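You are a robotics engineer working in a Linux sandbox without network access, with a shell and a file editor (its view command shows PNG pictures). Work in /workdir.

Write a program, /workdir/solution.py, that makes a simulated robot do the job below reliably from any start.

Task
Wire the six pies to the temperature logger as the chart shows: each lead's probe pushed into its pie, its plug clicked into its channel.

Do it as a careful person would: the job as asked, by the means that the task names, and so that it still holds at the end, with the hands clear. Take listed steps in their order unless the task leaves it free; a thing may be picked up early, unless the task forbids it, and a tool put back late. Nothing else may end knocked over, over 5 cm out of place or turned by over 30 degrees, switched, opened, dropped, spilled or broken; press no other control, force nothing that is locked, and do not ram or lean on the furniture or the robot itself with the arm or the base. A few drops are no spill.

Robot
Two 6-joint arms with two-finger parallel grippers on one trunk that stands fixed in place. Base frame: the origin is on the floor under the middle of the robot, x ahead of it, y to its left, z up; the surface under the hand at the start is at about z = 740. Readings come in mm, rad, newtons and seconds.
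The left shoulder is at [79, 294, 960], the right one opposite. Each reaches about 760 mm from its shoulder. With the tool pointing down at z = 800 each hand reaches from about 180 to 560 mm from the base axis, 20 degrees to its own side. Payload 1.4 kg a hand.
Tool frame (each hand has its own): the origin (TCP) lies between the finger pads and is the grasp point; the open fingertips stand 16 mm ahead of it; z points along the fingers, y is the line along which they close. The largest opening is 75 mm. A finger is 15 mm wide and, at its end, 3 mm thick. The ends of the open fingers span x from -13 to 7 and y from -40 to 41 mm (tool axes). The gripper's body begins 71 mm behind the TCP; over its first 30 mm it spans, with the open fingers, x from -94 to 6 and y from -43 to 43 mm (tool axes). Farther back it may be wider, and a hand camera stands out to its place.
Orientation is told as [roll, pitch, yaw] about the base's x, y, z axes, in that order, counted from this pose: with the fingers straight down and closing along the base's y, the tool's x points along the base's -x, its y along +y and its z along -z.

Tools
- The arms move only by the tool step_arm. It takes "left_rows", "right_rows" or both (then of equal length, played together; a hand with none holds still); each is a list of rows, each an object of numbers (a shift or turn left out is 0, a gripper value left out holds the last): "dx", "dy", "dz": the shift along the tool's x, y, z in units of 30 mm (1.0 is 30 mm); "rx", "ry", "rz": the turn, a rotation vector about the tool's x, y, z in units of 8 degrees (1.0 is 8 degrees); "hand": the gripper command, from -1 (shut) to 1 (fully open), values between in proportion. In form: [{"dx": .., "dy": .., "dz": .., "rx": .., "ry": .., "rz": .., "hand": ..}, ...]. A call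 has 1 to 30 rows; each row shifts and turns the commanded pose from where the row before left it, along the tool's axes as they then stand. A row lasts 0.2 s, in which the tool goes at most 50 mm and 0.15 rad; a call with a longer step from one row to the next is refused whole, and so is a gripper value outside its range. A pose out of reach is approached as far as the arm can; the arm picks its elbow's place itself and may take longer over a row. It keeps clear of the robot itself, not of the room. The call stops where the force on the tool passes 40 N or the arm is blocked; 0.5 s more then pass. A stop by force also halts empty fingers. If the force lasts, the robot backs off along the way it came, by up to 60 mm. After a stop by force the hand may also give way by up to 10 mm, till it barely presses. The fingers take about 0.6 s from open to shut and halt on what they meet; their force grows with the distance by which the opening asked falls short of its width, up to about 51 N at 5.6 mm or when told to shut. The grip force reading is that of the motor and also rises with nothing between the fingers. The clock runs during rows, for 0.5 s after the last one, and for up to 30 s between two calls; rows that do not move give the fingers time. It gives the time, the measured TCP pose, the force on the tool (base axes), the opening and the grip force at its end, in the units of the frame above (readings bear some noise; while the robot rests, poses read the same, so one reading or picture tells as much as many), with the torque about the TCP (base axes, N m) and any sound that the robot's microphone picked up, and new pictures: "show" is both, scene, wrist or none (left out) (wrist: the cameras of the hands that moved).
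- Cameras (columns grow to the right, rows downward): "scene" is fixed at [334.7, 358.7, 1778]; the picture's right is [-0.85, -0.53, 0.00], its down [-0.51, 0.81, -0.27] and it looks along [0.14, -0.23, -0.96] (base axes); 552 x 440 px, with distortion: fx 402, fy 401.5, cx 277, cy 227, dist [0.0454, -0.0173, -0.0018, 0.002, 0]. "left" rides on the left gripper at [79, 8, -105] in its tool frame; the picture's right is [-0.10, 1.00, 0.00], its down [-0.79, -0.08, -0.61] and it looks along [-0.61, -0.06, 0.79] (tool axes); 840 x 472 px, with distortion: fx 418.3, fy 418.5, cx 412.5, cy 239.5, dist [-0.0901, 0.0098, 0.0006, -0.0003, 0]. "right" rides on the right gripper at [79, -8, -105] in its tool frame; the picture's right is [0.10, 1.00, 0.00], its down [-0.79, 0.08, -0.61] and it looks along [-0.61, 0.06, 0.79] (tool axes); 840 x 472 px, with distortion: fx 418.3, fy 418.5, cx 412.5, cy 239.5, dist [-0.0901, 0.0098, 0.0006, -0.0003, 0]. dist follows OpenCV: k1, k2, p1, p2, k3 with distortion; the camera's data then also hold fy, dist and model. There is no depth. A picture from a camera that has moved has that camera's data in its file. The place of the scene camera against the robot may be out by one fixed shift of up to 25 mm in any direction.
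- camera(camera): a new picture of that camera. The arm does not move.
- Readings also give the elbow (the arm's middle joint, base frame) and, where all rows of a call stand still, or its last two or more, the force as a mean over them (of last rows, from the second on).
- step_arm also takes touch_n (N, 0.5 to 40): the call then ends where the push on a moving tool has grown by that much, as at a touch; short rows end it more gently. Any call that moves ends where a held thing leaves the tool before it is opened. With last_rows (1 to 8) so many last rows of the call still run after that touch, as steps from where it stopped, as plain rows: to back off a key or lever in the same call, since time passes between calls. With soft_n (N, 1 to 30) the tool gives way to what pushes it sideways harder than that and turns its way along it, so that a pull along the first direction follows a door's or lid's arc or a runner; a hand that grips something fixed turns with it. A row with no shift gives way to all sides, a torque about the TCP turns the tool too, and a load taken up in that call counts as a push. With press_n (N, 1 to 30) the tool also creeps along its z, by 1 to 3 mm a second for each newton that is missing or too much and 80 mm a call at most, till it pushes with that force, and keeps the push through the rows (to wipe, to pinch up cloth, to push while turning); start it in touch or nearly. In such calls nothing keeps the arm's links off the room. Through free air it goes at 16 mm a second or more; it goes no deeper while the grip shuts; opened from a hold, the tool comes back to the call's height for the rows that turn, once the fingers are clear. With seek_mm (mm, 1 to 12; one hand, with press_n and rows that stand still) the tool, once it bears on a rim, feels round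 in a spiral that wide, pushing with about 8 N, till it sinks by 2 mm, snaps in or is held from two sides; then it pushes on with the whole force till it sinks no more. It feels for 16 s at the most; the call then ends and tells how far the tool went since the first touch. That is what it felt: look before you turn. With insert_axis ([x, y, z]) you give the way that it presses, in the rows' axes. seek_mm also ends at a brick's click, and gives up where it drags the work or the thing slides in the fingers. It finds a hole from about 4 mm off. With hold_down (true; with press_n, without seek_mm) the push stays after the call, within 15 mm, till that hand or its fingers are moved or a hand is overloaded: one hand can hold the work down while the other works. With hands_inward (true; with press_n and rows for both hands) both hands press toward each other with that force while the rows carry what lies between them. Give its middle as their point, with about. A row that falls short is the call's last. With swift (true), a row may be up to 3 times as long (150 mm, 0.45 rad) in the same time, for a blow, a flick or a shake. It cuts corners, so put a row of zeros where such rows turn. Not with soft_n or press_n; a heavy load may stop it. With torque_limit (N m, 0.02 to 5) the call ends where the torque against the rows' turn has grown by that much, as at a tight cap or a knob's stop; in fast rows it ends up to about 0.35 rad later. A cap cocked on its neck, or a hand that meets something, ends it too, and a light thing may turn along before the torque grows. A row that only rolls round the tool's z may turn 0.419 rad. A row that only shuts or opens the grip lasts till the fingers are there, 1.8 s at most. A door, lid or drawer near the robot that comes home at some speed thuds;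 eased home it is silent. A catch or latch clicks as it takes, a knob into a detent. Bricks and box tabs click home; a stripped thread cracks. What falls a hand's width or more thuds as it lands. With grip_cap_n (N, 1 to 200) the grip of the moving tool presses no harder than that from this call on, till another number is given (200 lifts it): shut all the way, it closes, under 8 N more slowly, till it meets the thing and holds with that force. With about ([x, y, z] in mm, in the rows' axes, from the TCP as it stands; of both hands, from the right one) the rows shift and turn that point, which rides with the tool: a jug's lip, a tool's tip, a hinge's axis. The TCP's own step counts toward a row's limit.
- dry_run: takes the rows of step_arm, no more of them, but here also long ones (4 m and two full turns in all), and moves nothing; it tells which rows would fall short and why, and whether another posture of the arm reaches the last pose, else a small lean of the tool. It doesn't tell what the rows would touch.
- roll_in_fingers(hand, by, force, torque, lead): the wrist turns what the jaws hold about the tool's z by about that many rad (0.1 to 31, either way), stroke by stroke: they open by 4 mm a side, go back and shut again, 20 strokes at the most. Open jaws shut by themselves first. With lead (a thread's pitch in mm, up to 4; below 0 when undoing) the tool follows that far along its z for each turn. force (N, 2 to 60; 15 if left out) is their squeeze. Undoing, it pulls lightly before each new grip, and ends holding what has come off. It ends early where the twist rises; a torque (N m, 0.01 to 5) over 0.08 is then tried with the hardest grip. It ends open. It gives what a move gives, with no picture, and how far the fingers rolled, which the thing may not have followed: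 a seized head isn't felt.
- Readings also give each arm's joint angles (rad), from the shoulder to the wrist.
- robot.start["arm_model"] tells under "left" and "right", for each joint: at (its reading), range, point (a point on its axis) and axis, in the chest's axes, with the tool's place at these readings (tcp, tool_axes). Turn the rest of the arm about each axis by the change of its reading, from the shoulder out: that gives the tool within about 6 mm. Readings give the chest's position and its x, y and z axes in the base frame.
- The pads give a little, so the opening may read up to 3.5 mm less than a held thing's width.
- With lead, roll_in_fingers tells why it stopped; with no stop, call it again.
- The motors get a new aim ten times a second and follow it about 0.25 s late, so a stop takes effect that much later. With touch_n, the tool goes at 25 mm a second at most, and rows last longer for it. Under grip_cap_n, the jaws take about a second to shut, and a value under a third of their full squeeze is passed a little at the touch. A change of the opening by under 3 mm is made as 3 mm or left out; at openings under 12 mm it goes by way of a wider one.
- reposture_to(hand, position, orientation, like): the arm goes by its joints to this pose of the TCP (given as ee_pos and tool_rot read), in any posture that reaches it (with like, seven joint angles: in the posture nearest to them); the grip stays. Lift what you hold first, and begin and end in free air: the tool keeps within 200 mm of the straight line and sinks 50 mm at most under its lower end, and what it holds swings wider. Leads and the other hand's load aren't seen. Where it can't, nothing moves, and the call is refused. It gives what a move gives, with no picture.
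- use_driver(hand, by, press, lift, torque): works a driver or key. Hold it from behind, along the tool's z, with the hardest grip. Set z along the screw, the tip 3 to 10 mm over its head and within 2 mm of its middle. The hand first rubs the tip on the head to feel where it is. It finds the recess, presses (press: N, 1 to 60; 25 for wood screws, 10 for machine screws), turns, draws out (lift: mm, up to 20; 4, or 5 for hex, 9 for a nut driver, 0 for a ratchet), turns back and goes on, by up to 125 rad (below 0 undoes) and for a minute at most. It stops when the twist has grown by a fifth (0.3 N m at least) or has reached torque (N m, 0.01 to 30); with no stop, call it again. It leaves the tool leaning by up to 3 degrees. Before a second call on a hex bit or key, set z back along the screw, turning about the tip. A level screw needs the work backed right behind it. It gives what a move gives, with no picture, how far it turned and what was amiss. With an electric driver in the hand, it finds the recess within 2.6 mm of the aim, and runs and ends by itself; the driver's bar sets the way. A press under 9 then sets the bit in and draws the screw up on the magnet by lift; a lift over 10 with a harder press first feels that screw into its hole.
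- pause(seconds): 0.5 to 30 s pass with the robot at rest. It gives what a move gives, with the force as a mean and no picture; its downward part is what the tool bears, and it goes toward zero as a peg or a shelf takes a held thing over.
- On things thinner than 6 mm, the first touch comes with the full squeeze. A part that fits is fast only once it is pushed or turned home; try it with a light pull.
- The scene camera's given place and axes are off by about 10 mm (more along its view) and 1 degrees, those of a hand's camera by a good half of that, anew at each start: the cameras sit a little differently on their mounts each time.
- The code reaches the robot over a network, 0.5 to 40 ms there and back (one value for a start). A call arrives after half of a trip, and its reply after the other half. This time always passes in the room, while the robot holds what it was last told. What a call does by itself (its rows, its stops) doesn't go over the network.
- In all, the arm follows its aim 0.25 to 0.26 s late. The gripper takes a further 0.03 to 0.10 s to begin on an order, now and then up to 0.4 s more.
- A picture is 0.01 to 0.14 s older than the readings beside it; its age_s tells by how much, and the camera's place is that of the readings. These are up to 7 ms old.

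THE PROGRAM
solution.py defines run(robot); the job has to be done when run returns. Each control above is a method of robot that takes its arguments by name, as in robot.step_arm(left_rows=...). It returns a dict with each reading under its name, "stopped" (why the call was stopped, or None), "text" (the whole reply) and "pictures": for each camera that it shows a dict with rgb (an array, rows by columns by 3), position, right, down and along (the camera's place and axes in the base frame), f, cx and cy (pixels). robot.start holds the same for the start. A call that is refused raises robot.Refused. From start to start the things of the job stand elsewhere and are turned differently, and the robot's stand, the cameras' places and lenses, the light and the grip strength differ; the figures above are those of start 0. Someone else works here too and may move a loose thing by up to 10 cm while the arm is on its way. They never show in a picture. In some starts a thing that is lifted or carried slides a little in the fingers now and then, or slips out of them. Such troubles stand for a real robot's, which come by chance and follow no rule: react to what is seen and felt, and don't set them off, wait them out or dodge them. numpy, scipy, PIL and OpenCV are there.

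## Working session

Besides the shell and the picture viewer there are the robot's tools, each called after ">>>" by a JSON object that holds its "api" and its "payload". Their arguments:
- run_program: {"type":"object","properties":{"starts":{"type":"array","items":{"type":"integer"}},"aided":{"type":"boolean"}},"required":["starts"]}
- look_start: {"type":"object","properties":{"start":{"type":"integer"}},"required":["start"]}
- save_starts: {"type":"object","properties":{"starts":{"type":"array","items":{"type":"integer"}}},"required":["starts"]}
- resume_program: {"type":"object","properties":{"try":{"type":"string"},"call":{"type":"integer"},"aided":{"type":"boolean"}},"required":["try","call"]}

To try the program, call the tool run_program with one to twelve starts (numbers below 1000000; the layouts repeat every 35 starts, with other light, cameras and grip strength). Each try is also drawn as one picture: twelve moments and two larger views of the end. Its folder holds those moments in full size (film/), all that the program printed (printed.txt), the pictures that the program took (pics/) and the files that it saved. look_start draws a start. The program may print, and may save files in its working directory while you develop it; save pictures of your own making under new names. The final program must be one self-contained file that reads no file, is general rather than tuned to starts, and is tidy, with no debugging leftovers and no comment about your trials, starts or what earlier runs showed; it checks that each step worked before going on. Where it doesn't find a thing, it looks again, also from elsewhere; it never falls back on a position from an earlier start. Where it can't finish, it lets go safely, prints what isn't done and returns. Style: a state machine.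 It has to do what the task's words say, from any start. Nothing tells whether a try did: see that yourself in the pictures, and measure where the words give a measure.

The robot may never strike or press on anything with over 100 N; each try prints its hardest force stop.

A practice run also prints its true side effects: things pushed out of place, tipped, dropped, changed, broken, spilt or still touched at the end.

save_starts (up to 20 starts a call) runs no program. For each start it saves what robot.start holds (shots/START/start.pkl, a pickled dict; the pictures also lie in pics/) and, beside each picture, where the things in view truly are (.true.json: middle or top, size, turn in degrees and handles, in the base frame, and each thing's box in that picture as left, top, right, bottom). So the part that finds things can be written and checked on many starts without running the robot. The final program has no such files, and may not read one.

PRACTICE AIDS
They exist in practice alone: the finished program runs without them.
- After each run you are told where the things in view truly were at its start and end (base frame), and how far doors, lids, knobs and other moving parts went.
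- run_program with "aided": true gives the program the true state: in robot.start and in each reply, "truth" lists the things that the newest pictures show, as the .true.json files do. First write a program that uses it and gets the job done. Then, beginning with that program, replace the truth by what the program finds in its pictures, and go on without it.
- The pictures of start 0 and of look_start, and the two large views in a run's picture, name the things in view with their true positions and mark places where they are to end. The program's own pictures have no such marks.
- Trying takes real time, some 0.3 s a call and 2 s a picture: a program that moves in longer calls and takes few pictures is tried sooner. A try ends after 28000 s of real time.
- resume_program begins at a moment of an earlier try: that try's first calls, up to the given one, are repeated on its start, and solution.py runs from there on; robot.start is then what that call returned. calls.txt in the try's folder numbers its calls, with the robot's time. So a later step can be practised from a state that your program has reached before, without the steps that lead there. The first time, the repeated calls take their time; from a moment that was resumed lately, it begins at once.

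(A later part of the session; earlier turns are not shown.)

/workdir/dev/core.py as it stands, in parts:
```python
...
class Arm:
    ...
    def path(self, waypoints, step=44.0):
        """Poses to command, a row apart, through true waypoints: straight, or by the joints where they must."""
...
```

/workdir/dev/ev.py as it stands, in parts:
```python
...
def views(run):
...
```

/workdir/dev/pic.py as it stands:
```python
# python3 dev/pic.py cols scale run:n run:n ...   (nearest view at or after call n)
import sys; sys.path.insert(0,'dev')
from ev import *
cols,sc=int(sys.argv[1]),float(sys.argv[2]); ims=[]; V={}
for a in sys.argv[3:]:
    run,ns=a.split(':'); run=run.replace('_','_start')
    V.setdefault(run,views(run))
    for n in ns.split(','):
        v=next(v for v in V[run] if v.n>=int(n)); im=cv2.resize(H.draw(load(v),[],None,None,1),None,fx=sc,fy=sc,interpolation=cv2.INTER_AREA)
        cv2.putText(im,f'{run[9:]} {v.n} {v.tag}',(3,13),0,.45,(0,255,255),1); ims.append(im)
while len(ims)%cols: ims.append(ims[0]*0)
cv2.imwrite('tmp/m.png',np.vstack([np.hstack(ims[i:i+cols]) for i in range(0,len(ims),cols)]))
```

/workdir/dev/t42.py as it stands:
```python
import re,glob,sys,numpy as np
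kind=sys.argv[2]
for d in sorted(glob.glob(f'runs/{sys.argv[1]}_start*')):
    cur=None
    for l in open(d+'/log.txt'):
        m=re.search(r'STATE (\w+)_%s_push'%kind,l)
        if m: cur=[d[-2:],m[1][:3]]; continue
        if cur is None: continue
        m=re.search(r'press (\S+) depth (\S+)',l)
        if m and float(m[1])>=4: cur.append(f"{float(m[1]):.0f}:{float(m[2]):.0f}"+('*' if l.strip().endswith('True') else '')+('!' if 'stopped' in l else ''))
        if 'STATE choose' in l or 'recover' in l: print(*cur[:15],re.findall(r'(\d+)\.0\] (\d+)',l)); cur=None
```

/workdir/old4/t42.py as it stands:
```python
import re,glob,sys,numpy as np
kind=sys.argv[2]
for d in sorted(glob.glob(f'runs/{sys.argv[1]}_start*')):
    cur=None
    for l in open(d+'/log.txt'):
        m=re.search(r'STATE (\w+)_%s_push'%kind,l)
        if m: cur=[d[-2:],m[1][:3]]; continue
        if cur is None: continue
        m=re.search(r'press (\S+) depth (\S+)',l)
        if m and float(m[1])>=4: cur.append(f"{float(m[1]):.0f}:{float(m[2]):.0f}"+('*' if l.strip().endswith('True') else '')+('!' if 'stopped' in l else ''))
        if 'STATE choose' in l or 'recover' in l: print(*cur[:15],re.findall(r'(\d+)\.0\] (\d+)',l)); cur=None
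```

```bash
cd /workdir; grep -n "TROUBLE" runs/046_*/log.txt | cut -c1-200; echo; awk '/white_probe_hover/{f=1} f{print} /white_probe_retreat/{exit}' runs/046_start497/log.txt | cut -c1-220 | head -90
```

```text
runs/046_start493/log.txt:297:[385 360] TROUBLE something is in the right hand's way
runs/046_start497/log.txt:245:[328 296] TROUBLE the white probe has left the fingers
runs/046_start497/log.txt:257:[346 310] TROUBLE the white probe is not in the fingers
runs/046_start497/log.txt:315:[438 523] TROUBLE the white probe is not found
runs/046_start497/log.txt:1016:[1235 1283] TROUBLE the white probe is not found
runs/046_start497/log.txt:1037:[1271 1333] TROUBLE the white probe is not found
runs/046_start501/log.txt:233:[317 297] TROUBLE the white plug has moved
runs/046_start501/log.txt:272:[359 366] TROUBLE the white plug has moved
runs/046_start501/log.txt:859:[1016 991] TROUBLE the white plug has moved
runs/046_start501/log.txt:862:[1020 994] TROUBLE a pose is out of the right arm's reach
runs/046_start501/log.txt:889:[1039 1023] TROUBLE the white plug has moved
runs/046_start508/log.txt:738:[883 821] TROUBLE the logger is not where it was
runs/046_start512/log.txt:409:[515 465] TROUBLE the purple probe sits too near the edge of the pads
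runs/046_start512/log.txt:903:[1084 981] TROUBLE the logger is not where it was
runs/046_start512/log.txt:1038:[1258 1178] TROUBLE the black plug lies where the hand cannot take it
runs/046_start512/log.txt:1060:[1281 1210] TROUBLE the black plug lies where the hand cannot take it
runs/046_start522/log.txt:159:[226 208] TROUBLE something is in the right hand's way
runs/046_start522/log.txt:836:[1017 966] TROUBLE something is in the left hand's way
runs/046_start522/log.txt:862:[1049 1003] TROUBLE something is in the left hand's way
runs/046_start522/log.txt:888:[1081 1039] TROUBLE something is in the left hand's way
runs/046_start522/log.txt:914:[1113 1076] TROUBLE something is in the left hand's way

[270 254] STATE white_probe_hover cpu14
[270 254] stance [45.5  0. ] merit 1.00
[273 256] holes 5 {3: [-4.9, -2.6], 4: [8.4, -0.4]}
[273 256] STATE white_probe_enter cpu14
[274 257] nudge right asked 17.1 left [0.6 1.5 1.6] F [-1.1 -1.5  0.1]
[275 257] in hand [ 5.3 -0.4 10.5] swing 33.4 skew 0.6 farther -6.4 q0.44 gain0.04 seen0.81 w10.4 needle 1.00
[275 257] as before [ 2.1 -0.1 -0.4]
[275 257] holes 5 {3: [-5.2, 0.5], 4: [8.4, 2.3]}
[279 261] in hand [ 4.9  0.1 10.4] swing 32.5 skew 0.1 farther -4.0 q0.41 gain0.03 seen0.82 w10.4 needle 1.00
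[279 261] as before [ 0.8 -0.1  0.1]
[279 261] holes 5 {3: [-4.3, 1.1], 4: [9.4, 2.8]}
[279 261] touch 0 miss 14.1 -0.6 seen True depth 12.4 by reading [ 7.9  0.3 12.4] [1.  0.9 0.3]
[281 262] sink 13.2 [ 0.4 -0.3  6.2]
[283 263] caught 12.0 [-8.2  8.8  0.5] [ 0.5 -2.4  3.7]
[287 266] in hand [ 4.6  0.2 10.3] swing 34.4 skew -0.1 farther -4.9 q0.39 gain0.04 seen0.82 w10.4 needle 1.00
[287 266] as before [ 2.3 -0.3 -1.2]
[287 266] holes 5 {3: [-5.9, 3.1], 4: [8.0, 4.0]}
[287 266] touch 1 miss 4.6 0.8 seen True depth 12.4 by reading [-8.3  0.7 12.4] [0.4 1.1 2.4]
[289 268] sink 13.2 [-1.2 -0.7  6.1]
[291 269] caught 16.0 [-10.7  12.    1.1] [-1.5 -1.6  0.1]
[295 272] in hand [ 8.5 -0.  11.3] swing 29.7 skew 0.3 farther -1.5 q0.41 gain0.07 seen0.85 w10.4 needle 1.00
[295 272] as before [1.8 0.  2.6]
[295 272] holes 5 {3: [-5.5, 4.0], 4: [8.4, 4.7]}
[295 272] touch 2 miss 2.1 1.1 seen True depth 12.5 by reading [-11.5   1.1  12.5] [-2.8 -1.4 -0.4]
[297 274] sink 13.3 [0.5 0.4 5.4]
[299 275] caught 11.7 [-7.8  8.8  0.8] [1.5 0.  2.1]
[303 278] in hand [ 6.7 -0.3 10.8] swing 31.6 skew 0.6 farther 1.7 q0.39 gain0.07 seen0.87 w10.4 needle 1.00
[303 278] as before [1.8 0.  1.1]
[303 278] touch 3 miss 3.0 2.6 seen True depth 12.4 by reading [-13.5   0.3  12.4] [1.8 1.3 2.9]
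[307 282] in hand [ 8.2 -0.2 11.2] swing 29.7 skew 0.4 farther -1.0 q0.44 gain0.08 seen0.86 w10.4 needle 1.00
[307 282] as before [ 1.5 -0.   2.5]
[307 282] touch 4 miss -0.1 -1.5 seen True depth 0.2 by reading [-16.3  -1.6  12.5] [-1.8 -1.4  0.2]
[309 284] stir 3.1 [ 2.2 -0.2 -3.1] [0.1 0.5 0.8]
[311 286] sink 8.1 [-1.9 -0.7  4.9]
[313 287] caught 3.5 [-2.2  2.8  0.3] [-2.6 -4.6  1.1]
[315 288] caught 4.9 [ 1.1 -0.9  0.5] [-1.1  3.6  1.8]
[317 289] STATE white_probe_push cpu15
[319 290] press 8 depth 7.9 [ 0.2 -1.  -0.8] [-1.4 -1.3  9.8] 3 None False
[321 291] press 12 depth 8.3 [-0.3 -1.3 -1.3] [-0.9  0.7 11.5] 3 None False
[323 292] press 16 depth 9.0 [-0.6 -1.6 -2. ] [-2.6 -0.8 16.8] 3 None False
[325 294] press 20 depth 9.8 [-1.6 -1.8 -2.8] [-2.  -1.9 20.1] 3 None False
[327 295] RESYNC right stopped in row 5 (right hand): the held thing left the tool; the commanded pose is now the measured one [-16.8 -19.5  -7.2] ['t: 295.2', 'stopped in row 5 (right hand): the held thing left the tool
[327 295] press 20 depth 71.9 [-65.6 -64.2 -69.3] [ 0.  -0.2 -0.3] 17 stopped in row 5 (right hand): the held thing left the tool; the commanded pose is now the measured one False
[328 296] TROUBLE the white probe has left the fingers
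[328 296] STATE white_probe_recover cpu15 [375.0, -8.0, 820.0] 2
[330 297] STATE white_probe_regrip cpu15
[333 301] stance [45.5  0. ] merit 1.00
[337 304] standing 45 [ 7.7 -7.5 12. ] q0.37
[338 305] nudge right asked 19.6 left [1.  3.2 1.3] F [-1.6 -0.7  0. ]
[339 306] nudge right asked 3.6 left [-0.9 -0.4 -0.4] F [-0.1  0.9 -0.3]
[340 306] standing 22 [ 0.6 -0.6 -4.5] q0.43
[341 307] nudge right asked 18.0 left [1.1 2.1 0.9] F [-0.5 -0.2  0.6]
[342 308] nudge right asked 2.5 left [0.8 0.2 0.3] F [ 0.5  0.3 -2. ]
[343 308] standing 8 [ 0.2 -0.2 -0.9] q0.46
[344 309] nudge right asked 8.9 left [ 0.7  0.4 -0. ] F [-0.9  0.2  0.4]
[346 310] TROUBLE the white probe is not in the fingers
[346 310] STATE white_probe_retreat cpu16
```

```bash
cd /workdir; python3 dev/t42.py 046 probe | cut -c1-170 | head -80; sed -n '305,330p' runs/046_start497/trace.txt | grep -v dry_run | cut -c1-200; ls runs/046_start497/dbg | sed -n '1,200p' | awk -F_ '$1>=270 && $1<=350' | tr '\n' ' '
```

```text
91 bla 8:20 12:28 16:33* 20:36* 8:32* 4:32* [('798', '0')]
91 whi 8:18 12:24 16:32* 20:34* 8:32* 4:31* [('798', '0')]
91 pur 8:20 12:26 16:33* 20:36* 8:32* 4:31* [('798', '0')]
91 gre 8:21 12:27 16:33* 20:36* 8:32* 4:32* [('798', '0')]
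91 blu 8:12 12:13 16:20 20:30 20:36* 24:41* 10:35* 4:34* [('798', '0')]
91 red 8:9 12:10 16:11 20:14 20:33* 4:33* [('798', '0')]
92 bla 8:16 12:19 16:28 20:34* 24:38* 10:34* 4:32* [('798', '0')]
92 whi 8:16 12:20 16:29 20:34* 24:38* 10:34* 4:33* [('798', '0')]
92 pur 8:12 12:14 16:20 20:27 20:35* 24:40* 10:34* 4:33* [('826', '2')]
92 gre 8:22 12:32* 16:34* 4:32* [('798', '0')]
92 blu 8:14 12:19 16:28 20:34* 24:39* 10:33* 4:32* [('798', '0')]
92 red 8:18 12:22 16:32* 20:32* 8:32* 4:31* [('798', '1')]
93 bla 8:12 12:15 16:16 20:19 20:34* 24:39* 10:33* 4:32* [('798', '0')]
93 whi 8:7 12:7 16:9 20:11 20:39 4:43* [('798', '0')]
93 pur 8:11 12:12 16:13 20:19 20:36* 10:36* 4:34* [('798', '0')]
93 gre 8:17 12:18 16:19 20:20 20:36* 24:42* 10:35* 4:34* [('798', '0')]
93 blu 8:14 12:15 16:16 20:18 20:35* 10:34* 4:33* [('798', '1')]
93 red 8:13 12:14 16:15 20:18 20:35* 24:41* 10:36* 4:34* [('798', '1')]
94 bla 8:21 12:31* 16:34* 4:31* [('798', '0')]
94 whi 8:16 12:24 16:32* 20:34* 8:32* 4:31* [('798', '0')]
94 pur 8:19 12:24 16:34* 20:37* 8:32* 4:31* [('798', '0')]
94 gre 8:18 12:24 16:32* 20:35* 8:31* 4:30* [('798', '0')]
94 blu 8:12 12:18 16:28 20:34* 24:40* 10:33* 4:32* [('798', '0')]
94 red 8:20 12:28 16:33* 20:36* 8:33* 4:32* [('798', '0')]
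97 bla 8:19 12:22 16:35* 20:38* 8:34* 4:32* [('798', '0')]
97 whi 8:8 12:8 16:9 20:10 20:72! [('820', '2')]
97 pur 8:20 12:34* 16:35* 4:32* []
97 gre 8:18 12:20 16:29 20:36* 24:40* 10:34* 4:32* [('798', '0')]
97 blu 8:14 12:16 16:20 20:31 20:36* 24:41* 10:35* 4:33* [('798', '0')]
97 red 8:18 12:25 16:32* 20:38* 8:32* 4:31* [('798', '0')]
01 bla 8:20 12:27 16:34* 20:36* 8:32* 4:31* [('798', '0')]
01 whi 8:18 12:26 16:33* 20:36* 8:32* 4:32* [('798', '0')]
01 pur 8:19 12:25 16:34* 20:37* 8:32* 4:31* []
01 gre 8:18 12:22 16:31 20:35* 24:40* 10:34* 4:32* [('798', '0')]
01 blu 8:19 12:26 16:35* 20:38* 8:34* 4:33* [('798', '0')]
01 red 8:16 12:21 16:31* 20:35* 8:32* 4:31* [('798', '0')]
08 bla 8:17 12:21 16:30 20:38* 24:42* 10:34* 4:32* [('798', '0')]
08 whi 8:15 12:20 16:27 20:34* 24:39* 10:34* 4:33* [('798', '0')]
08 pur 8:14 12:16 16:22 20:33 20:38* 24:44* 10:37* 4:35* [('798', '0')]
08 gre 8:19 12:24 16:34* 20:37* 8:32* 4:31* [('798', '0')]
08 blu 8:18 12:24 16:33* 20:36* 8:32* 4:30* [('798', '0')]
08 red 8:19 12:28 16:33* 20:38* 8:32* 4:31* [('798', '0')]
11 bla 8:21 12:27 16:35* 20:38* 8:33* 4:33* [('798', '0')]
11 whi 8:18 12:20 16:28 20:34* 24:40* 10:32* 4:31* [('798', '1')]
11 pur 8:20 12:23 16:34* 20:37* 8:33* 4:32* [('798', '0')]
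11 gre 8:20 12:27 16:34* 20:37* 8:33* 4:32* [('798', '0')]
11 blu 8:19 12:28 16:35* 20:37* 8:33* 4:32* [('798', '0')]
11 red 8:16 12:19 16:27 20:34* 24:39* 10:33* 4:31* [('798', '0')]
12 bla 8:11 12:17 16:22 20:33* 24:39* 10:33* 4:32* [('798', '0')]
12 whi 8:16 12:23 16:31* 20:33* 8:31* 4:30* [('798', '0')]
12 pur 8:11 12:17 16:20 20:28 20:32* 24:36* 10:32* 4:30* [('798', '1')]
12 gre 8:18 12:20 16:32* 20:34* 8:32* 4:30* [('798', '0')]
12 blu 8:19 12:27 16:31* 20:33* 8:30* 4:29* [('798', '0')]
12 red 8:15 12:18 16:26 20:34* 24:39* 10:33* 4:31* [('798', '0')]
16 bla 8:13 12:14 16:20 20:34* 24:41* 10:33* 4:32* [('798', '0')]
16 whi 8:17 12:23 16:32* 20:35* 8:32* 4:31* [('798', '0')]
16 pur 8:18 12:24 16:34* 20:36* 8:32* 4:31* [('829', '90')]
16 gre 8:13 12:19 16:31 20:34* 24:39* 10:32* 4:31* [('798', '0')]
16 blu 8:20 12:28 16:33* 20:34* 8:32* 4:32* [('798', '0')]
16 red 8:17 12:20 16:32* 20:34* 8:31* 4:30* [('798', '0')]
19 bla 8:18 12:23 16:33* 20:34* 8:32* 4:31* [('798', '0')]
19 whi 8:19 12:26 16:33* 20:36* 8:32* 4:32* [('798', '0')]
19 pur 8:16 12:21 16:31 20:37* 24:41* 10:34* 4:33* [('798', '0')]
19 gre 8:20 12:28 16:33* 20:35* 8:32* 4:32* [('798', '0')]
19 blu 8:14 12:17 16:26 20:33* 24:38* 10:32* 4:31* [('798', '0')]
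19 red 8:19 12:26 16:33* 20:37* 8:33* 4:32* [('798', '1')]
22 bla 8:20 12:28 16:33* 20:34* 8:32* 4:31* [('798', '0')]
22 whi 8:17 12:19 16:31* 20:32* 8:31* 4:31* [('798', '0')]
22 pur 8:20 12:29 16:32* 20:33* 8:32* 4:31* [('857', '1')]
22 gre 8:20 12:22 16:33* 20:38* 8:33* 4:32* [('798', '0')]
22 blu 8:19 12:26 16:34* 20:38* 8:33* 4:31* [('798', '0')]
22 red 8:19 12:26 16:33* 20:37* 8:33* 4:32* [('798', '0')]
306 281.9 step_arm {'right_rows': 2} [380.3, -7.3, 865.3] F[-1.8, -1.4, 0.2] w10.4 g54.0
307 281.9 camera {'camera': 'right'}
309 284.4 step_arm {'right_rows': 9} [382.5, -7.5, 862.2] F[0.1, 0.5, 0.8] w10.4 g53.8
311 285.6 step_arm {'right_rows': 3} [382.4, -8.0, 857.4] F[-1.9, -0.7, 4.9] w10.4 g53.8
313 286.6 step_arm {'right_rows': 2} [380.2, -5.2, 857.7] F[-2.6, -4.6, 1.1] w10.4 g54.2
315 287.8 step_arm {'right_rows': 3} [383.5, -8.9, 857.9] F[-1.1, 3.6, 1.8] w10.4 g53.9
317 288.8 step_arm {'right_rows': 2} [381.6, -7.1, 857.6] F[-0.5, -0.4, 4.5] w10.4 g54.4
319 289.9 step_arm {'right_rows': 3} [381.8, -8.1, 856.8] F[-1.4, -1.3, 9.8] w10.4 g54.0
321 291.1 step_arm {'right_rows': 3} [381.3, -8.4, 856.3] F[-0.9, 0.7, 11.5] w10.4 g54.4
323 292.3 step_arm {'right_rows': 3} [381.0, -8.7, 855.6] F[-2.6, -0.8, 16.8] w10.4 g53.3
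325 293.5 step_arm {'right_rows': 3} [380.0, -8.9, 854.8] F[-2.0, -1.9, 20.1] w10.4 g53.8
327 295.2 step_arm {'right_rows': 17} [316.0, -71.3, 788.3] F[0.0, -0.2, -0.3] w0.0 g28.4 stopped in row 5 (right hand): the held thing left the tool; the commanded pose is now the measured one
328 296.2 step_arm {'right_rows': 2} [315.8, -72.0, 790.3] F[-0.3, -0.4, -0.3] w0.0 g28.8
329 296.2 camera {'camera': 'right'}
330 297.2 step_arm {'right_rows': 2} [315.5, -73.1, 792.7] F[-3.2, -2.8, -0.9] w0.0 g28.8
0270_hand.png 0275_aim.png 0275_hand.png 0279_hand.png 0279_touch.png 0287_hand.png 0287_touch.png 0295_hand.png 0295_touch.png 0303_hand.png 0303_touch.png 0307_hand.png 0307_touch.png 0329_trouble.png 0337_standing.png 0340_standing.png 0343_standing.png 0346_hand.png 
```

```bash
cd /workdir; python3 dev/pic.py 2 0.9 046_497:273,307,329,346
```

```text
(no output)
```

View /workdir/tmp/m.png

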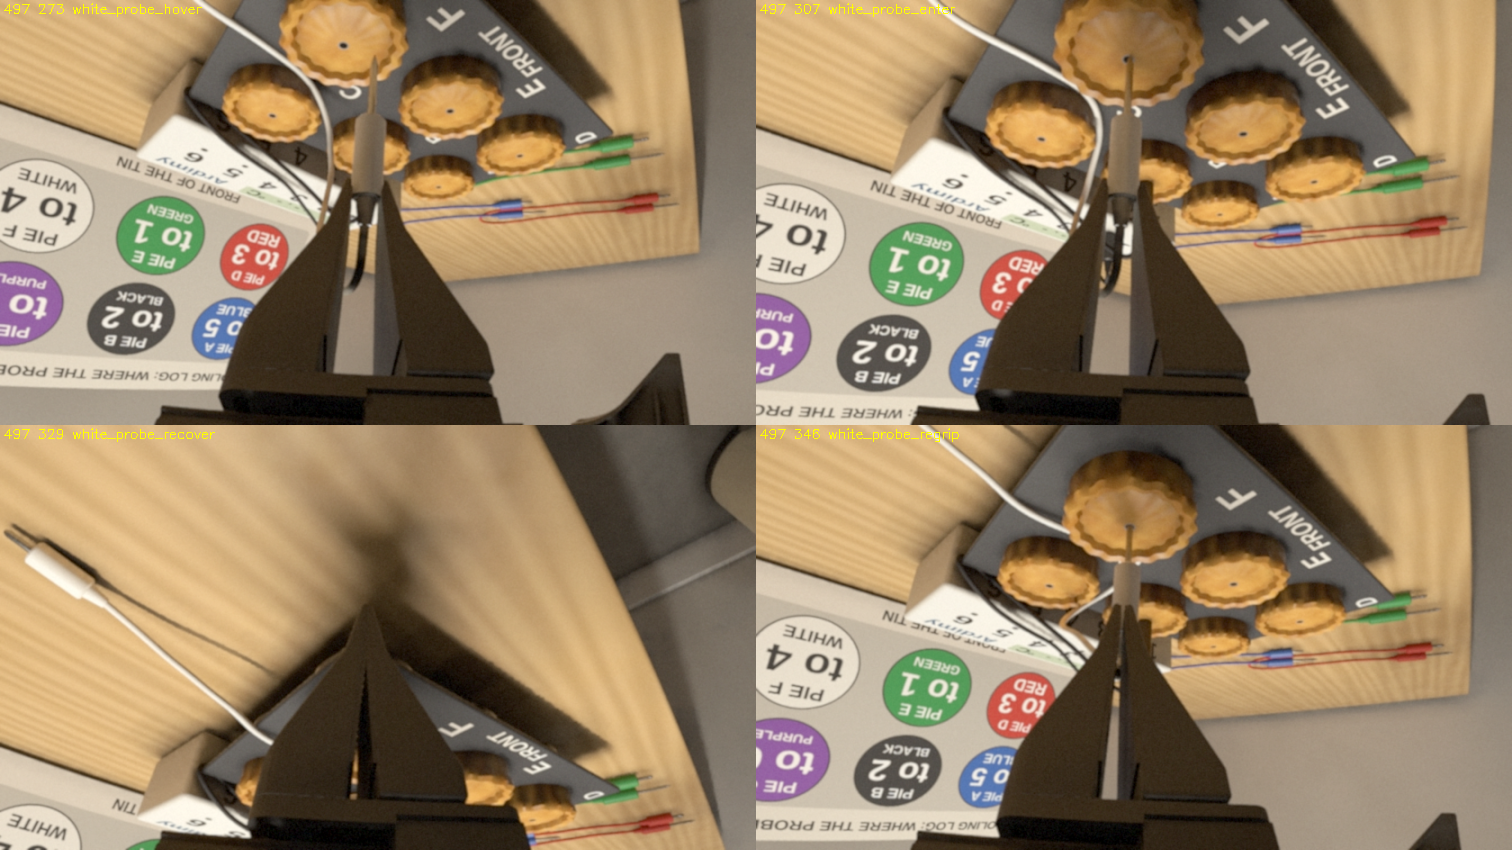

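```bash
cd /workdir; awk '/white_probe_hover/{exit} {print}' runs/046_start497/log.txt | grep -v nudge | cut -c1-200 | sed -n '1,400p' | awk '/black_probe_hover/{f=1} f' | grep -n "STATE\|holes\|in hand\|MOVED\|at table\|pivot\|swing" | cut -c1-190 | tail -62; cat dev/p6_pivot.py
```

```text
1:[102 98] STATE black_probe_hover cpu7
3:[105 101] holes 1 {0: [-0.8, 0.5], 1: [-0.6, 0.4], 3: [-1.1, 0.4]}
4:[105 101] STATE black_probe_enter cpu8
5:[107 102] in hand [-0.7  0.1  9.5] swing 33.3 skew 0.4 farther 4.1 q0.53 gain0.10 seen0.80 w10.4 needle 1.00
7:[107 102] holes 1 {0: [-1.1, 0.0], 1: [-1.0, -0.1], 3: [-1.2, 0.2]}
8:[111 106] in hand [-1.   0.1  9.4] swing 34.5 skew 0.6 farther 4.9 q0.51 gain0.12 seen0.81 w10.4 needle 1.00
11:[115 109] in hand [-0.4  0.1  9.6] swing 33.8 skew 0.6 farther 3.5 q0.56 gain0.14 seen0.80 w10.4 needle 1.00
17:[123 114] STATE black_probe_push cpu8
24:[136 122] STATE black_probe_release cpu8
25:[141 127] STATE choose cpu8 [436.0, 69.0, 798.0] 0
26:[141 127] STATE black_plug_seek cpu8
29:[145 131] STATE black_plug_approach cpu9 [357.0, -135.0, 746.0] 90
33:[148 133] STATE black_plug_pick cpu9
38:[154 137] at table [2.3 2.3 0. ] table 740.6 lifted 0.0
40:[158 140] at table [-1.1  2.   0. ] table 740.0 lifted 0.0
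42:[160 142] STATE black_plug_lift cpu9
43:[162 144] in hand [-1.2  0.1 10.1] swing 90.2 skew 0.2 farther 4.5 q0.78 gain0.14 seen0.80 w10.4 needle 0.00
44:[162 144] STATE black_plug_swing cpu10
45:[162 144] swings [-2.0, -2.0, -2.0, -2.0, -2.0, -2.0, 0.7, 1.0, 0.9, 0.9, 0.8, 0.4, -0.0] 39 46.65 56
47:[165 150] watch [-0.2  0.3  7.4] swing 86.5 q0.66 seen1.00 w10.4
48:[169 154] watch [-1.6  0.5  8.1] swing 83.7 q0.62 seen1.00 w11.2
50:[171 156] watch [-0.6  0.1  7. ] swing 63.9 q0.68 seen1.00 w11.2
52:[173 158] watch [-1.6  0.1  6.4] swing 51.0 q0.71 seen1.00 w11.2
54:[176 160] watch [-2.5  0.   6.5] swing 51.5 q0.61 seen1.00 w10.4
55:[178 164] in hand [-0.8  0.1 10.4] swing 51.8 skew 0.1 farther 1.4 q0.68 gain0.32 seen0.77 w10.4 needle 1.00
56:[178 164] STATE black_plug_hover cpu11
59:[181 167] holes 7 {6: [-0.6, 6.1], 7: [-0.6, 4.6], 8: [-0.5, 3.5], 9: [-0.8, 2.8]}
60:[181 167] STATE black_plug_enter cpu11
61:[183 168] in hand [-0.6  0.1 10.4] swing 50.0 skew 0.1 farther 1.2 q0.78 gain-0.05 seen0.77 w10.4 needle nan
63:[183 168] holes 7 {6: [-0.4, 5.5], 8: [-0.9, 3.3], 9: [-0.7, 2.8]}
64:[187 172] in hand [-0.8  0.1 10.4] swing 49.7 skew 0.2 farther 1.7 q0.80 gain-0.01 seen0.77 w10.4 needle nan
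66:[187 172] holes 7 {6: [-1.1, 2.1], 8: [-1.3, 1.2]}
70:[195 180] in hand [-0.9  0.1 10.3] swing 51.0 skew 0.1 farther 1.7 q0.80 gain-0.00 seen0.77 w10.4 needle nan
72:[195 180] holes 7 {6: [-2.8, -0.1], 8: [-2.9, 0.2]}
76:[203 188] in hand [-0.9  0.1 10.3] swing 51.2 skew 0.1 farther 1.5 q0.79 gain0.00 seen0.77 w10.4 needle nan
78:[203 188] holes 7 {6: [-2.6, 1.2], 8: [-2.7, 0.9]}
82:[211 196] in hand [-0.8  0.2 10.4] swing 49.9 skew 0.0 farther 1.0 q0.80 gain-0.00 seen0.76 w10.4 needle nan
84:[211 196] holes 7 {6: [-5.3, -5.8], 8: [-5.1, -2.7]}
89:[219 201] STATE black_plug_push cpu11
97:[234 214] STATE black_plug_release cpu11
98:[239 220] STATE choose cpu12 [531.0, 138.0, 807.0] 1
99:[239 220] STATE white_probe_seek cpu12
107:[243 225] STATE white_probe_approach cpu13 [410.0, -186.0, 746.0] 90
111:[246 227] STATE white_probe_pick cpu13
116:[252 231] at table [ 0.3 -0.6  0. ] table 741.0 lifted 0.0
118:[254 233] STATE white_probe_lift cpu14
119:[256 235] in hand [-0.7  0.4 10.1] swing 87.4 skew 0.0 farther 3.6 q0.64 gain0.02 seen0.80 w10.4 needle 1.00
120:[256 235] STATE white_probe_swing cpu14
121:[256 235] swings [1.0, 1.0, 1.0, 1.0, 1.0, 1.0, 1.0, 1.0, 1.0, 1.0, 1.0, 1.0, 1.0] 21 31 59
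123:[259 241] watch [3.6 0.8 8.5] swing 90.2 q0.65 seen1.00 w10.4
124:[263 245] watch [2.  1.2 7. ] swing 56.8 q0.83 seen1.00 w11.2
126:[265 247] watch [1.  1.6 4.9] swing 34.3 q0.86 seen1.00 w11.2
128:[268 249] watch [1.3 2.3 4.3] swing 34.5 q0.81 seen1.00 w10.4
129:[270 254] in hand [ 4.3  0.1 10.2] swing 32.3 skew 0.2 farther 2.3 q0.55 gain0.25 seen0.82 w10.4 needle 1.00


# ---------------------------------------------------------------- swinging an end in the fingers
#
# An end is picked up crosswise to the fingers, but it goes in upright. The other hand's
# fingertip swings it in a light grip; its swing is the angle from the fingers to its pin.

PUSHING_EDGE = np.array([6.0, 0, 5])     # the point of the shut fingers that bears on the pin
LEVER = 8.0                              # how far ahead of the body it bears
FACING = 50                              # the swing at which the pin lies flat on those fingers


def swing_of(held):
    return np.degrees(np.arctan2(held.axis[..., 0], held.axis[..., 2]))


def swung(held, swing):
    axis = about_y(swing) @ UP
    return End(held.kind, held.grip + GRIP_TO_FRONT[held.kind] * axis, axis)


def pusher_pose(holder, meeting, held, swing, lead=0.0, back=0.0):
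    """Pose of the other hand whose fingers hold the pin at a swing; lead is added along its push."""
    push, along = about_y(FACING) @ [-1, 0, 0], np.array([0.0, holder.side, 0])
    R = np.c_[push, np.cross(along, push), along]
    contact = swung(held, swing).front + about_y(swing) @ [PIN_RADIUS[held.kind] - lead, 0, LEVER]
    return meeting[0] + meeting[1] @ (contact - R @ (PUSHING_EDGE + [0, 0, back])), meeting[1] @ R


def plan_meeting(rig, holder, held, tether):
    """A pose of the holding hand, beside the tin, at which both arms have room and the lead stays slack."""
    pusher, s = rig.other(holder), holder.side
    options = np.array(list(itertools.product((-10, -50, 30), (190, 160, 130, 90), (35, 45, 25), (20, 10, 30))), float)
    dx, dy, yaw, tilt = options.T
    p = np.c_[rig.tin[0] + dx, rig.tin[1] + s * dy, np.full(len(dx), 935)]
    R = rot(np.radians(-20 * s) * about_z(-s * yaw)[..., 0]) @ leaning(-s * yaw, tilt)
    room = holder.room(p, R)
    for swing, lead, back in ((120, 0, 80), (120, 0, 0), (25, 20, 0)):
        room = np.minimum(room, pusher.room(*pusher_pose(holder, (p, R), held, swing, lead, back)))
    cost = np.abs(options - options[0]) @ [3e-4, 4e-4, 6e-4, 6e-4] - np.minimum(room, .2)
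    if tether is not None:
        cost += .003 * np.maximum(norm(p - tether) - 290, 0)
    best = cost.argmin()
    H.log("meeting", options[best], f"room {room[best]:.2f}")  # dev
    return p[best], R[best]


class SideSight(Sight):
    """A Sight of a held end against the room. Its pin counts more, as a black body hardly shows on the dark floor."""

    def __init__(self, view, colour):
        super().__init__(view, colour, back=13)
        if colour == "black":
            self.layers[..., 3] = 1

    def quality(self, end):
        outline, seen = super().quality(end)
        pin, axis = PIN_LENGTH[end.kind], end.axis[:, None]
        points = end.front[:, None] + np.r_[np.linspace(2, pin - 3, 8), -4.5, -3, pin + 2, pin + 4][:, None] * axis
        aside = 3 * unit(np.cross(points - self.view.pos, axis))
        left, middle, right = (self.view.sample(points + k * aside, self.logs)[0] for k in (-1, 0, 1))
        ridge = np.clip(np.sum((middle - left) * (middle - right), -1), 0, np.minimum(norm(middle - left), norm(middle - right)) ** 2)
        return .75 * outline + ridge / (ridge + .1) @ np.repeat([1, -1], [8, 4]) / 32, seen


def from_the_side(view, colour, held, shift, swings, about):
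    """The held end in a view whose pose is given in the holder's tool frame.

    It is sought within shift of its place, and swung by between two angles about a point so far ahead of its grip."""
    sight, swinging = SideSight(view, colour), near_held(swung(held, swing_of(held) + np.mean(swings)))

    def place(x):
        end = swinging(x)
        return End(end.kind, end.front - about * (end.axis - held.axis), end.axis)

    for reach in (shift, 2 * shift):
        x, quality = sight.search(place, (reach, reach, 0, int(np.ptp(swings)) // 4 + 1, 0))
        if quality > .45:
            break
    return sight.refine(place, x, np.array([20, 20, .5, 50, .3]))


def watch(holder, colour, held, shift, swings, about=0.0):
    """The held end as the other hand's camera sees it."""
    view = holder.rig.other(holder).look()
    p, R = holder.pose
    view.pos, view.R = (view.pos - p) @ R, R.T @ view.R
    found = from_the_side(view, colour, held, shift, swings, about)
    H.log("watch", found.grip, f"swing {swing_of(found):.1f} q{found.quality:.2f} seen{found.seen:.2f} w{holder.width}")  # dev
    H.draw(view, [found], "watch", 90, 1)  # dev
    if found.quality < .3 or not holding(holder):
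        raise Trouble("the held %s %s is not seen from the side" % (colour, held.kind))
    return found


def loosen(arm):
    for _ in range(3):
        arm.stay(opening=0, grip_cap_n=LIGHT_GRIP)
        if arm.squeeze < 13:
            return
        arm.stay(2, opening=0, grip_cap_n=FULL_GRIP)
    raise Trouble("the grip does not loosen")


def meet(rig, holder, held, tether):
    """Bring the held end and the other hand's shut fingers near each other."""
    pusher = rig.other(holder)
    meeting = plan_meeting(rig, holder, held, tether)
    p, R = holder.pose
    raised = nearest_in_reach(holder, np.r_[p[:2], max(p[2], 890)], R, meeting)
    waiting = pusher_pose(holder, meeting, held, 120, back=130)
    rig.drive({holder: holder.path([raised, meeting], step=24),
               pusher: pusher.path([nearest_in_reach(pusher, *waiting, pusher_pose(holder, meeting, held, 120))])}, 0)


def pivot(rig, holder, colour, held, least, wanted, most):
    """Swing the held end toward wanted, till it is under most; the end in the tool frame."""
    pusher, meeting = rig.other(holder), holder.pose
    swing = swing_of(held)
    pose = lambda end, swing, lead=0, back=0: pusher_pose(holder, meeting, end, swing, lead, back)
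    pusher.move(pose(held, swing + 30, back=50), pose(held, swing + 30), step=25)
    seen = first = watch(holder, colour, held, 9, (-28, 14), about=GRIP_TO_FRONT[held.kind])
    swing, lead = swing_of(seen), 8.0
    for _ in range(3):
        pusher.nudge(*pose(first, swing + 8))
        loosen(holder)
        for _ in range(8):
            aim = max(wanted, swing - 35, least + .35 * (swing - least))
            pusher.nudge(*pose(first, aim, lead), free=False)
            seen = watch(holder, colour, seen, 5, (aim - swing - 25, 10))
            swing = swing_of(seen)
            lever = ((pusher.pose[0] + pusher.pose[1] @ PUSHING_EDGE - holder.pose[0]) @ holder.pose[1] - seen.front) @ seen.axis  # dev
            H.log(f"aim {aim:.0f} lead {lead:.1f} lever {lever:.1f} slid", seen.grip - first.grip, pusher.force, holder.squeeze)  # dev
            if swing < min(wanted + 5, most):
                break
            lead = min(lead + np.clip(.6 * np.radians(swing - aim) * GRIP_TO_FRONT[held.kind], -7, 6), 26)
        holder.stay(opening=0, grip_cap_n=FULL_GRIP)
        pusher.nudge(*pose(first, swing + 25), free=False)
        seen = watch(holder, colour, seen, 5, (-12, 16))
        swing = swing_of(seen)
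        if swing < most + 1.5:
            break
    slid = (seen.grip - first.grip) * [1, 0, .5]
    return swung(End(held.kind, held.front + slid, held.axis), swing)


def part(rig, holder):
    """Take the other hand away from the held end and home."""
    pusher = rig.other(holder)
    p, R = pusher.pose
    pusher.move(nearest_in_reach(pusher, p - 70 * R[:, 2] + 15 * UP, R, home_pose(pusher)), home_pose(pusher))
```

```bash
cd /workdir; cat > dev/t61.py <<'E'
import sys; sys.path.insert(0,'/workdir/dev')
from ev import *
run,name=sys.argv[1],sys.argv[2]
last=None
for v in views(run):
    for t in v.truth or []:
        if t['name']==name:
            c=(tuple(t['centre']),t.get('tilt'))
            if c!=last: print(v.n,v.tag,c); last=c
E
python3 dev/t61.py 046_start519 "white plug" | tail -12; grep -n "snap\|stopped\|click\|thud" runs/046_start519/trace.txt | cut -c1-260; python3 dev/t42.py 046 plug | cut -c1-170 | grep "^19"
```

```text
330 white_plug_swing ((307.0, -170.0, 918.0), 36)
332 white_plug_swing ((311.0, -168.0, 917.0), 27)
334 white_plug_swing ((312.0, -167.0, 917.0), 23)
337 white_plug_swing ((311.0, -167.0, 917.0), 23)
339 white_plug_swing ((311.0, -167.0, 917.0), 24)
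342 white_plug_hover ((428.0, -3.0, 850.0), 1)
344 white_plug_enter ((425.0, -1.0, 837.0), 1)
348 white_plug_enter ((429.0, 3.0, 821.0), 1)
382 white_plug_release ((429.0, 0.0, 809.0), 2)
662 green_probe_enter ((429.0, 0.0, 810.0), 2)
975 red_plug_enter ((429.0, 0.0, 810.0), 1)
1015 red_plug_release ((429.0, -1.0, 810.0), 0)
83:83 76.3 step_arm {'right_rows': 2} [350.9, -147.4, 757.9] F[0.0, -0.3, -0.6] w10.5 g50.9 stops so far: 1, the hardest at 40 N stopped in row 1 (right hand): the force on the tool passed its limit at 40 N (the readings are from after the stop); the commanded
135:135 123.5 step_arm {'right_rows': 3} [329.6, 3.1, 823.3] F[-0.1, 0.9, 10.6] w10.5 g50.7 heard: snap stops so far: 1, the hardest at 40 N
207:207 189.6 step_arm {'right_rows': 4} [426.5, 62.1, 818.2] F[-0.8, 0.2, 9.7] w10.5 g51.2 heard: snap stops so far: 1, the hardest at 40 N
280:280 255.2 step_arm {'right_rows': 3} [246.3, -77.4, 829.0] F[1.2, 1.4, 12.0] w10.5 g51.5 heard: snap stops so far: 1, the hardest at 40 N
370:370 357.6 step_arm {'right_rows': 17} [424.2, -15.7, 807.6] F[-5.2, -1.4, 28.7] w10.5 g51.2 heard: snap stops so far: 1, the hardest at 40 N
397:397 379.5 step_arm {'right_rows': 1, 'grip_cap_n': 200} [339.7, -408.3, 756.2] F[1.6, -0.9, 0.1] w10.5 g51.3 stops so far: 2, the hardest at 40 N stopped in row 1 (right hand): the force on the tool passed its limit at 40 N (the readings are from after the
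446:446 425.6 step_arm {'right_rows': 3} [426.4, -83.6, 817.4] F[-1.2, -1.0, 19.7] w10.5 g50.9 heard: snap stops so far: 2, the hardest at 40 N
525:525 495.3 step_arm {'right_rows': 3} [321.4, -80.7, 818.9] F[0.7, -0.6, 18.4] w10.5 g50.5 heard: snap stops so far: 2, the hardest at 40 N
606:606 568.1 step_arm {'left_rows': 3} [418.0, 109.2, 825.4] F[-0.1, -1.4, 18.7] w10.5 g51.2 heard: snap stops so far: 2, the hardest at 40 N
683:683 637.9 step_arm {'left_rows': 3} [248.7, 26.5, 828.9] F[-0.7, -0.1, 16.4] w10.5 g51.1 heard: snap stops so far: 2, the hardest at 40 N
761:761 707.2 step_arm {'left_rows': 3} [328.2, 104.6, 827.5] F[0.1, -1.1, 17.6] w10.5 g50.9 heard: snap stops so far: 2, the hardest at 40 N
845:845 789.4 step_arm {'left_rows': 17} [427.7, -31.2, 824.1] F[-2.8, 2.7, 19.2] w10.5 g51.3 heard: snap stops so far: 2, the hardest at 40 N
918:918 853.6 step_arm {'left_rows': 3} [247.6, 104.7, 830.5] F[0.8, 1.0, 11.7] w10.5 g51.1 heard: snap stops so far: 2, the hardest at 40 N
1003:1003 934.4 step_arm {'left_rows': 17} [426.8, 36.8, 826.3] F[1.6, -0.7, 18.9] w10.5 g50.8 heard: snap stops so far: 2, the hardest at 40 N
19 bla 12:16* 16:17* 4:14* [('807', '0')]
19 whi 12:12 16:15 20:18 20:18 24:23 28:28* 28:28* 14:20* 4:17* [('809', '2')]
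19 pur 12:11 16:12 20:18* 24:24* 10:17* 4:15* [('807', '1')]
19 gre 12:10 16:12 20:16* 24:20* 10:15* 4:14* [('807', '1')]
19 blu 12:11 16:12 20:14 20:19* 24:21* 10:17* 4:16* [('807', '1')]
19 red 12:9 16:10 20:10 20:17* 24:18* 10:16* 4:15* [('807', '0')]
```

```bash
cd /workdir; awk '/white_plug_lift/{f=1} f{print} /purple_p.*_seek/{exit}' runs/046_start519/log.txt | cut -c1-200 | grep -v nudge; sed -n '349,383p' runs/046_start519/trace.txt | grep -v dry_run | cut -c1-110; python3 dev/pic.py 2 0.9 046_519:348,382,1015,1020
```

```text
[321 308] STATE white_plug_lift cpu37
[323 310] in hand [-2.2  0.2 11.9] swing 90.4 skew 0.2 farther 4.2 q0.61 gain0.06 seen0.83 w10.5 needle 0.41
[323 310] STATE white_plug_swing cpu37
[323 310] swings [0.9, 1.0, 1.0, 1.0, 1.0, 1.0, 1.0, 1.0, 1.0, 1.0, 0.9, 0.9, 0.8] 21 31 59
[323 310] meeting [ 30. 190.  35.  20.] room 0.28
[326 316] watch [1.5 0.5 7.8] swing 78.4 q0.66 seen1.00 w10.5
[330 319] watch [-0.   0.8  6.8] swing 51.1 q0.75 seen1.00 w11.2
[330 319] aim 43 lead 8.0 lever 7.3 slid [-1.5  0.3 -1. ] [-0.9 -0.8  2.3] 4.2
[332 321] watch [-1.4  1.1  6.4] swing 40.0 q0.68 seen1.00 w11.2
[332 321] aim 32 lead 10.0 lever 7.9 slid [-2.8  0.6 -1.3] [-1.1 -0.5  1.9] 4.6
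[334 322] watch [-1.6  1.2  5.8] swing 33.8 q0.63 seen1.00 w11.2
[334 322] aim 31 lead 12.1 lever 8.8 slid [-3.   0.7 -2. ] [-1.4 -0.9  0.4] 5.0
[337 324] watch [-0.2  1.3  4.4] swing 34.0 q0.65 seen1.00 w10.5
[339 328] in hand [ 0.5  0.3 10.4] swing 35.2 skew -0.6 farther -0.6 q0.46 gain0.23 seen0.76 w10.5 needle 1.00
[339 328] STATE white_plug_hover cpu38
[339 328] stance [39.1  0. ] merit 1.00
[342 330] holes 9 {6: [0.7, 1.6], 8: [1.0, 1.3], 9: [1.3, 1.3]}
[342 330] STATE white_plug_enter cpu38
[344 332] in hand [ 0.2  0.4 10.3] swing 37.3 skew -0.3 farther -0.4 q0.42 gain0.01 seen0.75 w10.5 needle nan
[344 332] as before [ 0.8  0.3 -0.9]
[344 332] holes 9 {6: [0.6, 2.2], 8: [0.9, 1.6], 9: [1.1, 1.3], 10: [1.2, 1.3]}
[348 335] in hand [ 0.4  0.3 10.4] swing 35.4 skew -0.3 farther 0.3 q0.34 gain-0.01 seen0.76 w10.5 needle nan
[348 335] as before [ 0.   0.2 -0.1]
[348 335] touch 0 miss -1.9 -2.0 seen True depth 1.7 by reading [-3.1 -1.   1.7] [0.4 0.7 3.4]
[350 338] stir 4.6 [-0.8 -2.3 -3. ] [3.9 2.2 1.1]
[352 339] sink 11.4 [0.6 1.  6.8]
[354 340] caught 3.6 [-1.4  3.4  1.3] [ 1.7 -3.   1. ]
[356 341] caught 5.6 [ 2.4 -0.7  1. ] [-3.1  1.8  0.7]
[358 342] STATE white_plug_push cpu38
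[360 344] press 12 depth 12.5 [-0.5 -1.3 -2. ] [-1.8 -0.1 12.9] 3 None False
[362 345] press 16 depth 14.7 [-0.9 -2.2 -4.2] [-0.9  0.3 15.8] 3 None False
[364 346] press 20 depth 17.7 [-3.1 -3.7 -7. ] [-2.6 -0.5 20.8] 3 None False
[366 350] press 20 depth 18.4 [-1.6 -2.7 -8. ] [-2.6 -1.  23.2] 17 None False
[368 354] press 24 depth 22.9 [ -2.9  -4.3 -12.3] [-2.6 -0.9 21.4] 17 None False
[370 358] press 28 depth 28.0 [ -3.7  -6.1 -17.3] [-5.2 -1.4 28.7] 17 None True
[372 359] press 28 depth 28.3 [ -3.7  -5.9 -17.6] [-5.6 -2.4 31.5] 3 None True
[374 360] press 14.0 depth 19.6 [ 0.6 -0.4 -9.1] [-4.6 -3.5 17.3] 3 None True
[376 361] press 4 depth 17.3 [ 1.5  1.2 -6.9] [-1.  -0.7  4.8] 3 None True
[377 362] STATE white_plug_release cpu38
[382 368] STATE choose cpu38 [429.0, 0.0, 809.0] 2
[382 368] STATE purple_plug_seek cpu38
350 337.8 step_arm {'right_rows': 9} [427.3, -8.2, 831.1] F[3.9, 2.2, 1.1] w10.5 g51.1 stops so far: 1, the ha
352 338.9 step_arm {'right_rows': 3} [427.2, -10.1, 824.2] F[0.6, 1.0, 6.8] w10.5 g51.0 stops so far: 1, the h
354 340.1 step_arm {'right_rows': 3} [425.8, -6.7, 825.5] F[1.7, -3.0, 1.0] w10.5 g50.9 stops so far: 1, the h
356 341.2 step_arm {'right_rows': 3} [429.6, -10.8, 825.2] F[-3.1, 1.8, 0.7] w10.5 g50.9 stops so far: 1, the 
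358 342.1 step_arm {'right_rows': 2} [427.9, -9.6, 824.9] F[-0.6, -1.7, 4.9] w10.5 g51.2 stops so far: 1, the 
360 343.5 step_arm {'right_rows': 4} [427.4, -10.9, 822.9] F[-1.8, -0.1, 12.9] w10.5 g51.0 stops so far: 1, th
362 344.6 step_arm {'right_rows': 3} [427.0, -11.8, 820.7] F[-0.9, 0.3, 15.8] w10.5 g50.7 stops so far: 1, the
364 345.8 step_arm {'right_rows': 3} [424.8, -13.3, 817.9] F[-2.6, -0.5, 20.8] w10.5 g51.4 stops so far: 1, th
366 349.7 step_arm {'right_rows': 17} [426.3, -12.3, 816.9] F[-2.6, -1.0, 23.2] w10.5 g50.6 stops so far: 1, t
368 353.6 step_arm {'right_rows': 17} [425.0, -13.9, 812.6] F[-2.6, -0.9, 21.4] w10.5 g51.0 stops so far: 1, t
370 357.6 step_arm {'right_rows': 17} [424.2, -15.7, 807.6] F[-5.2, -1.4, 28.7] w10.5 g51.2 heard: snap stops 
372 358.7 step_arm {'right_rows': 3} [424.2, -15.5, 807.3] F[-5.6, -2.4, 31.5] w10.5 g50.8 stops so far: 1, th
374 360.1 step_arm {'right_rows': 4} [428.5, -10.0, 815.8] F[-4.6, -3.5, 17.3] w10.5 g51.2 stops so far: 1, th
376 361.4 step_arm {'right_rows': 4} [429.4, -8.4, 818.0] F[-1.0, -0.7, 4.8] w10.5 g51.2 stops so far: 1, the 
377 362.3 step_arm {'right_rows': 2} [429.9, -7.3, 819.1] F[0.5, 1.2, 1.0] w10.5 g51.5 stops so far: 1, the ha
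378 363.5 step_arm {'right_rows': 2} [429.5, -7.2, 818.9] F[0.2, -0.3, -0.4] w22.4 g0.0 stops so far: 1, the h
379 364.4 step_arm {'right_rows': 2} [418.3, -15.0, 835.2] F[3.0, 1.7, 0.0] w22.4 g0.0 stops so far: 1, the ha
380 365.9 step_arm {'right_rows': 5} [377.2, -47.9, 907.5] F[2.7, 2.3, 0.5] w22.4 g0.2 stops so far: 1, the ha
381 367.5 step_arm {'right_rows': 5} [348.2, -69.6, 1008.8] F[-0.7, -0.4, -0.5] w22.4 g0.1 stops so far: 1, th
382 367.5 camera {'camera': 'right'}
383 369.7 step_arm {'right_rows': 8} [287.3, -368.4, 932.8] F[-0.4, 1.1, -0.2] w74.8 g0.0 stops so far: 1, the
```

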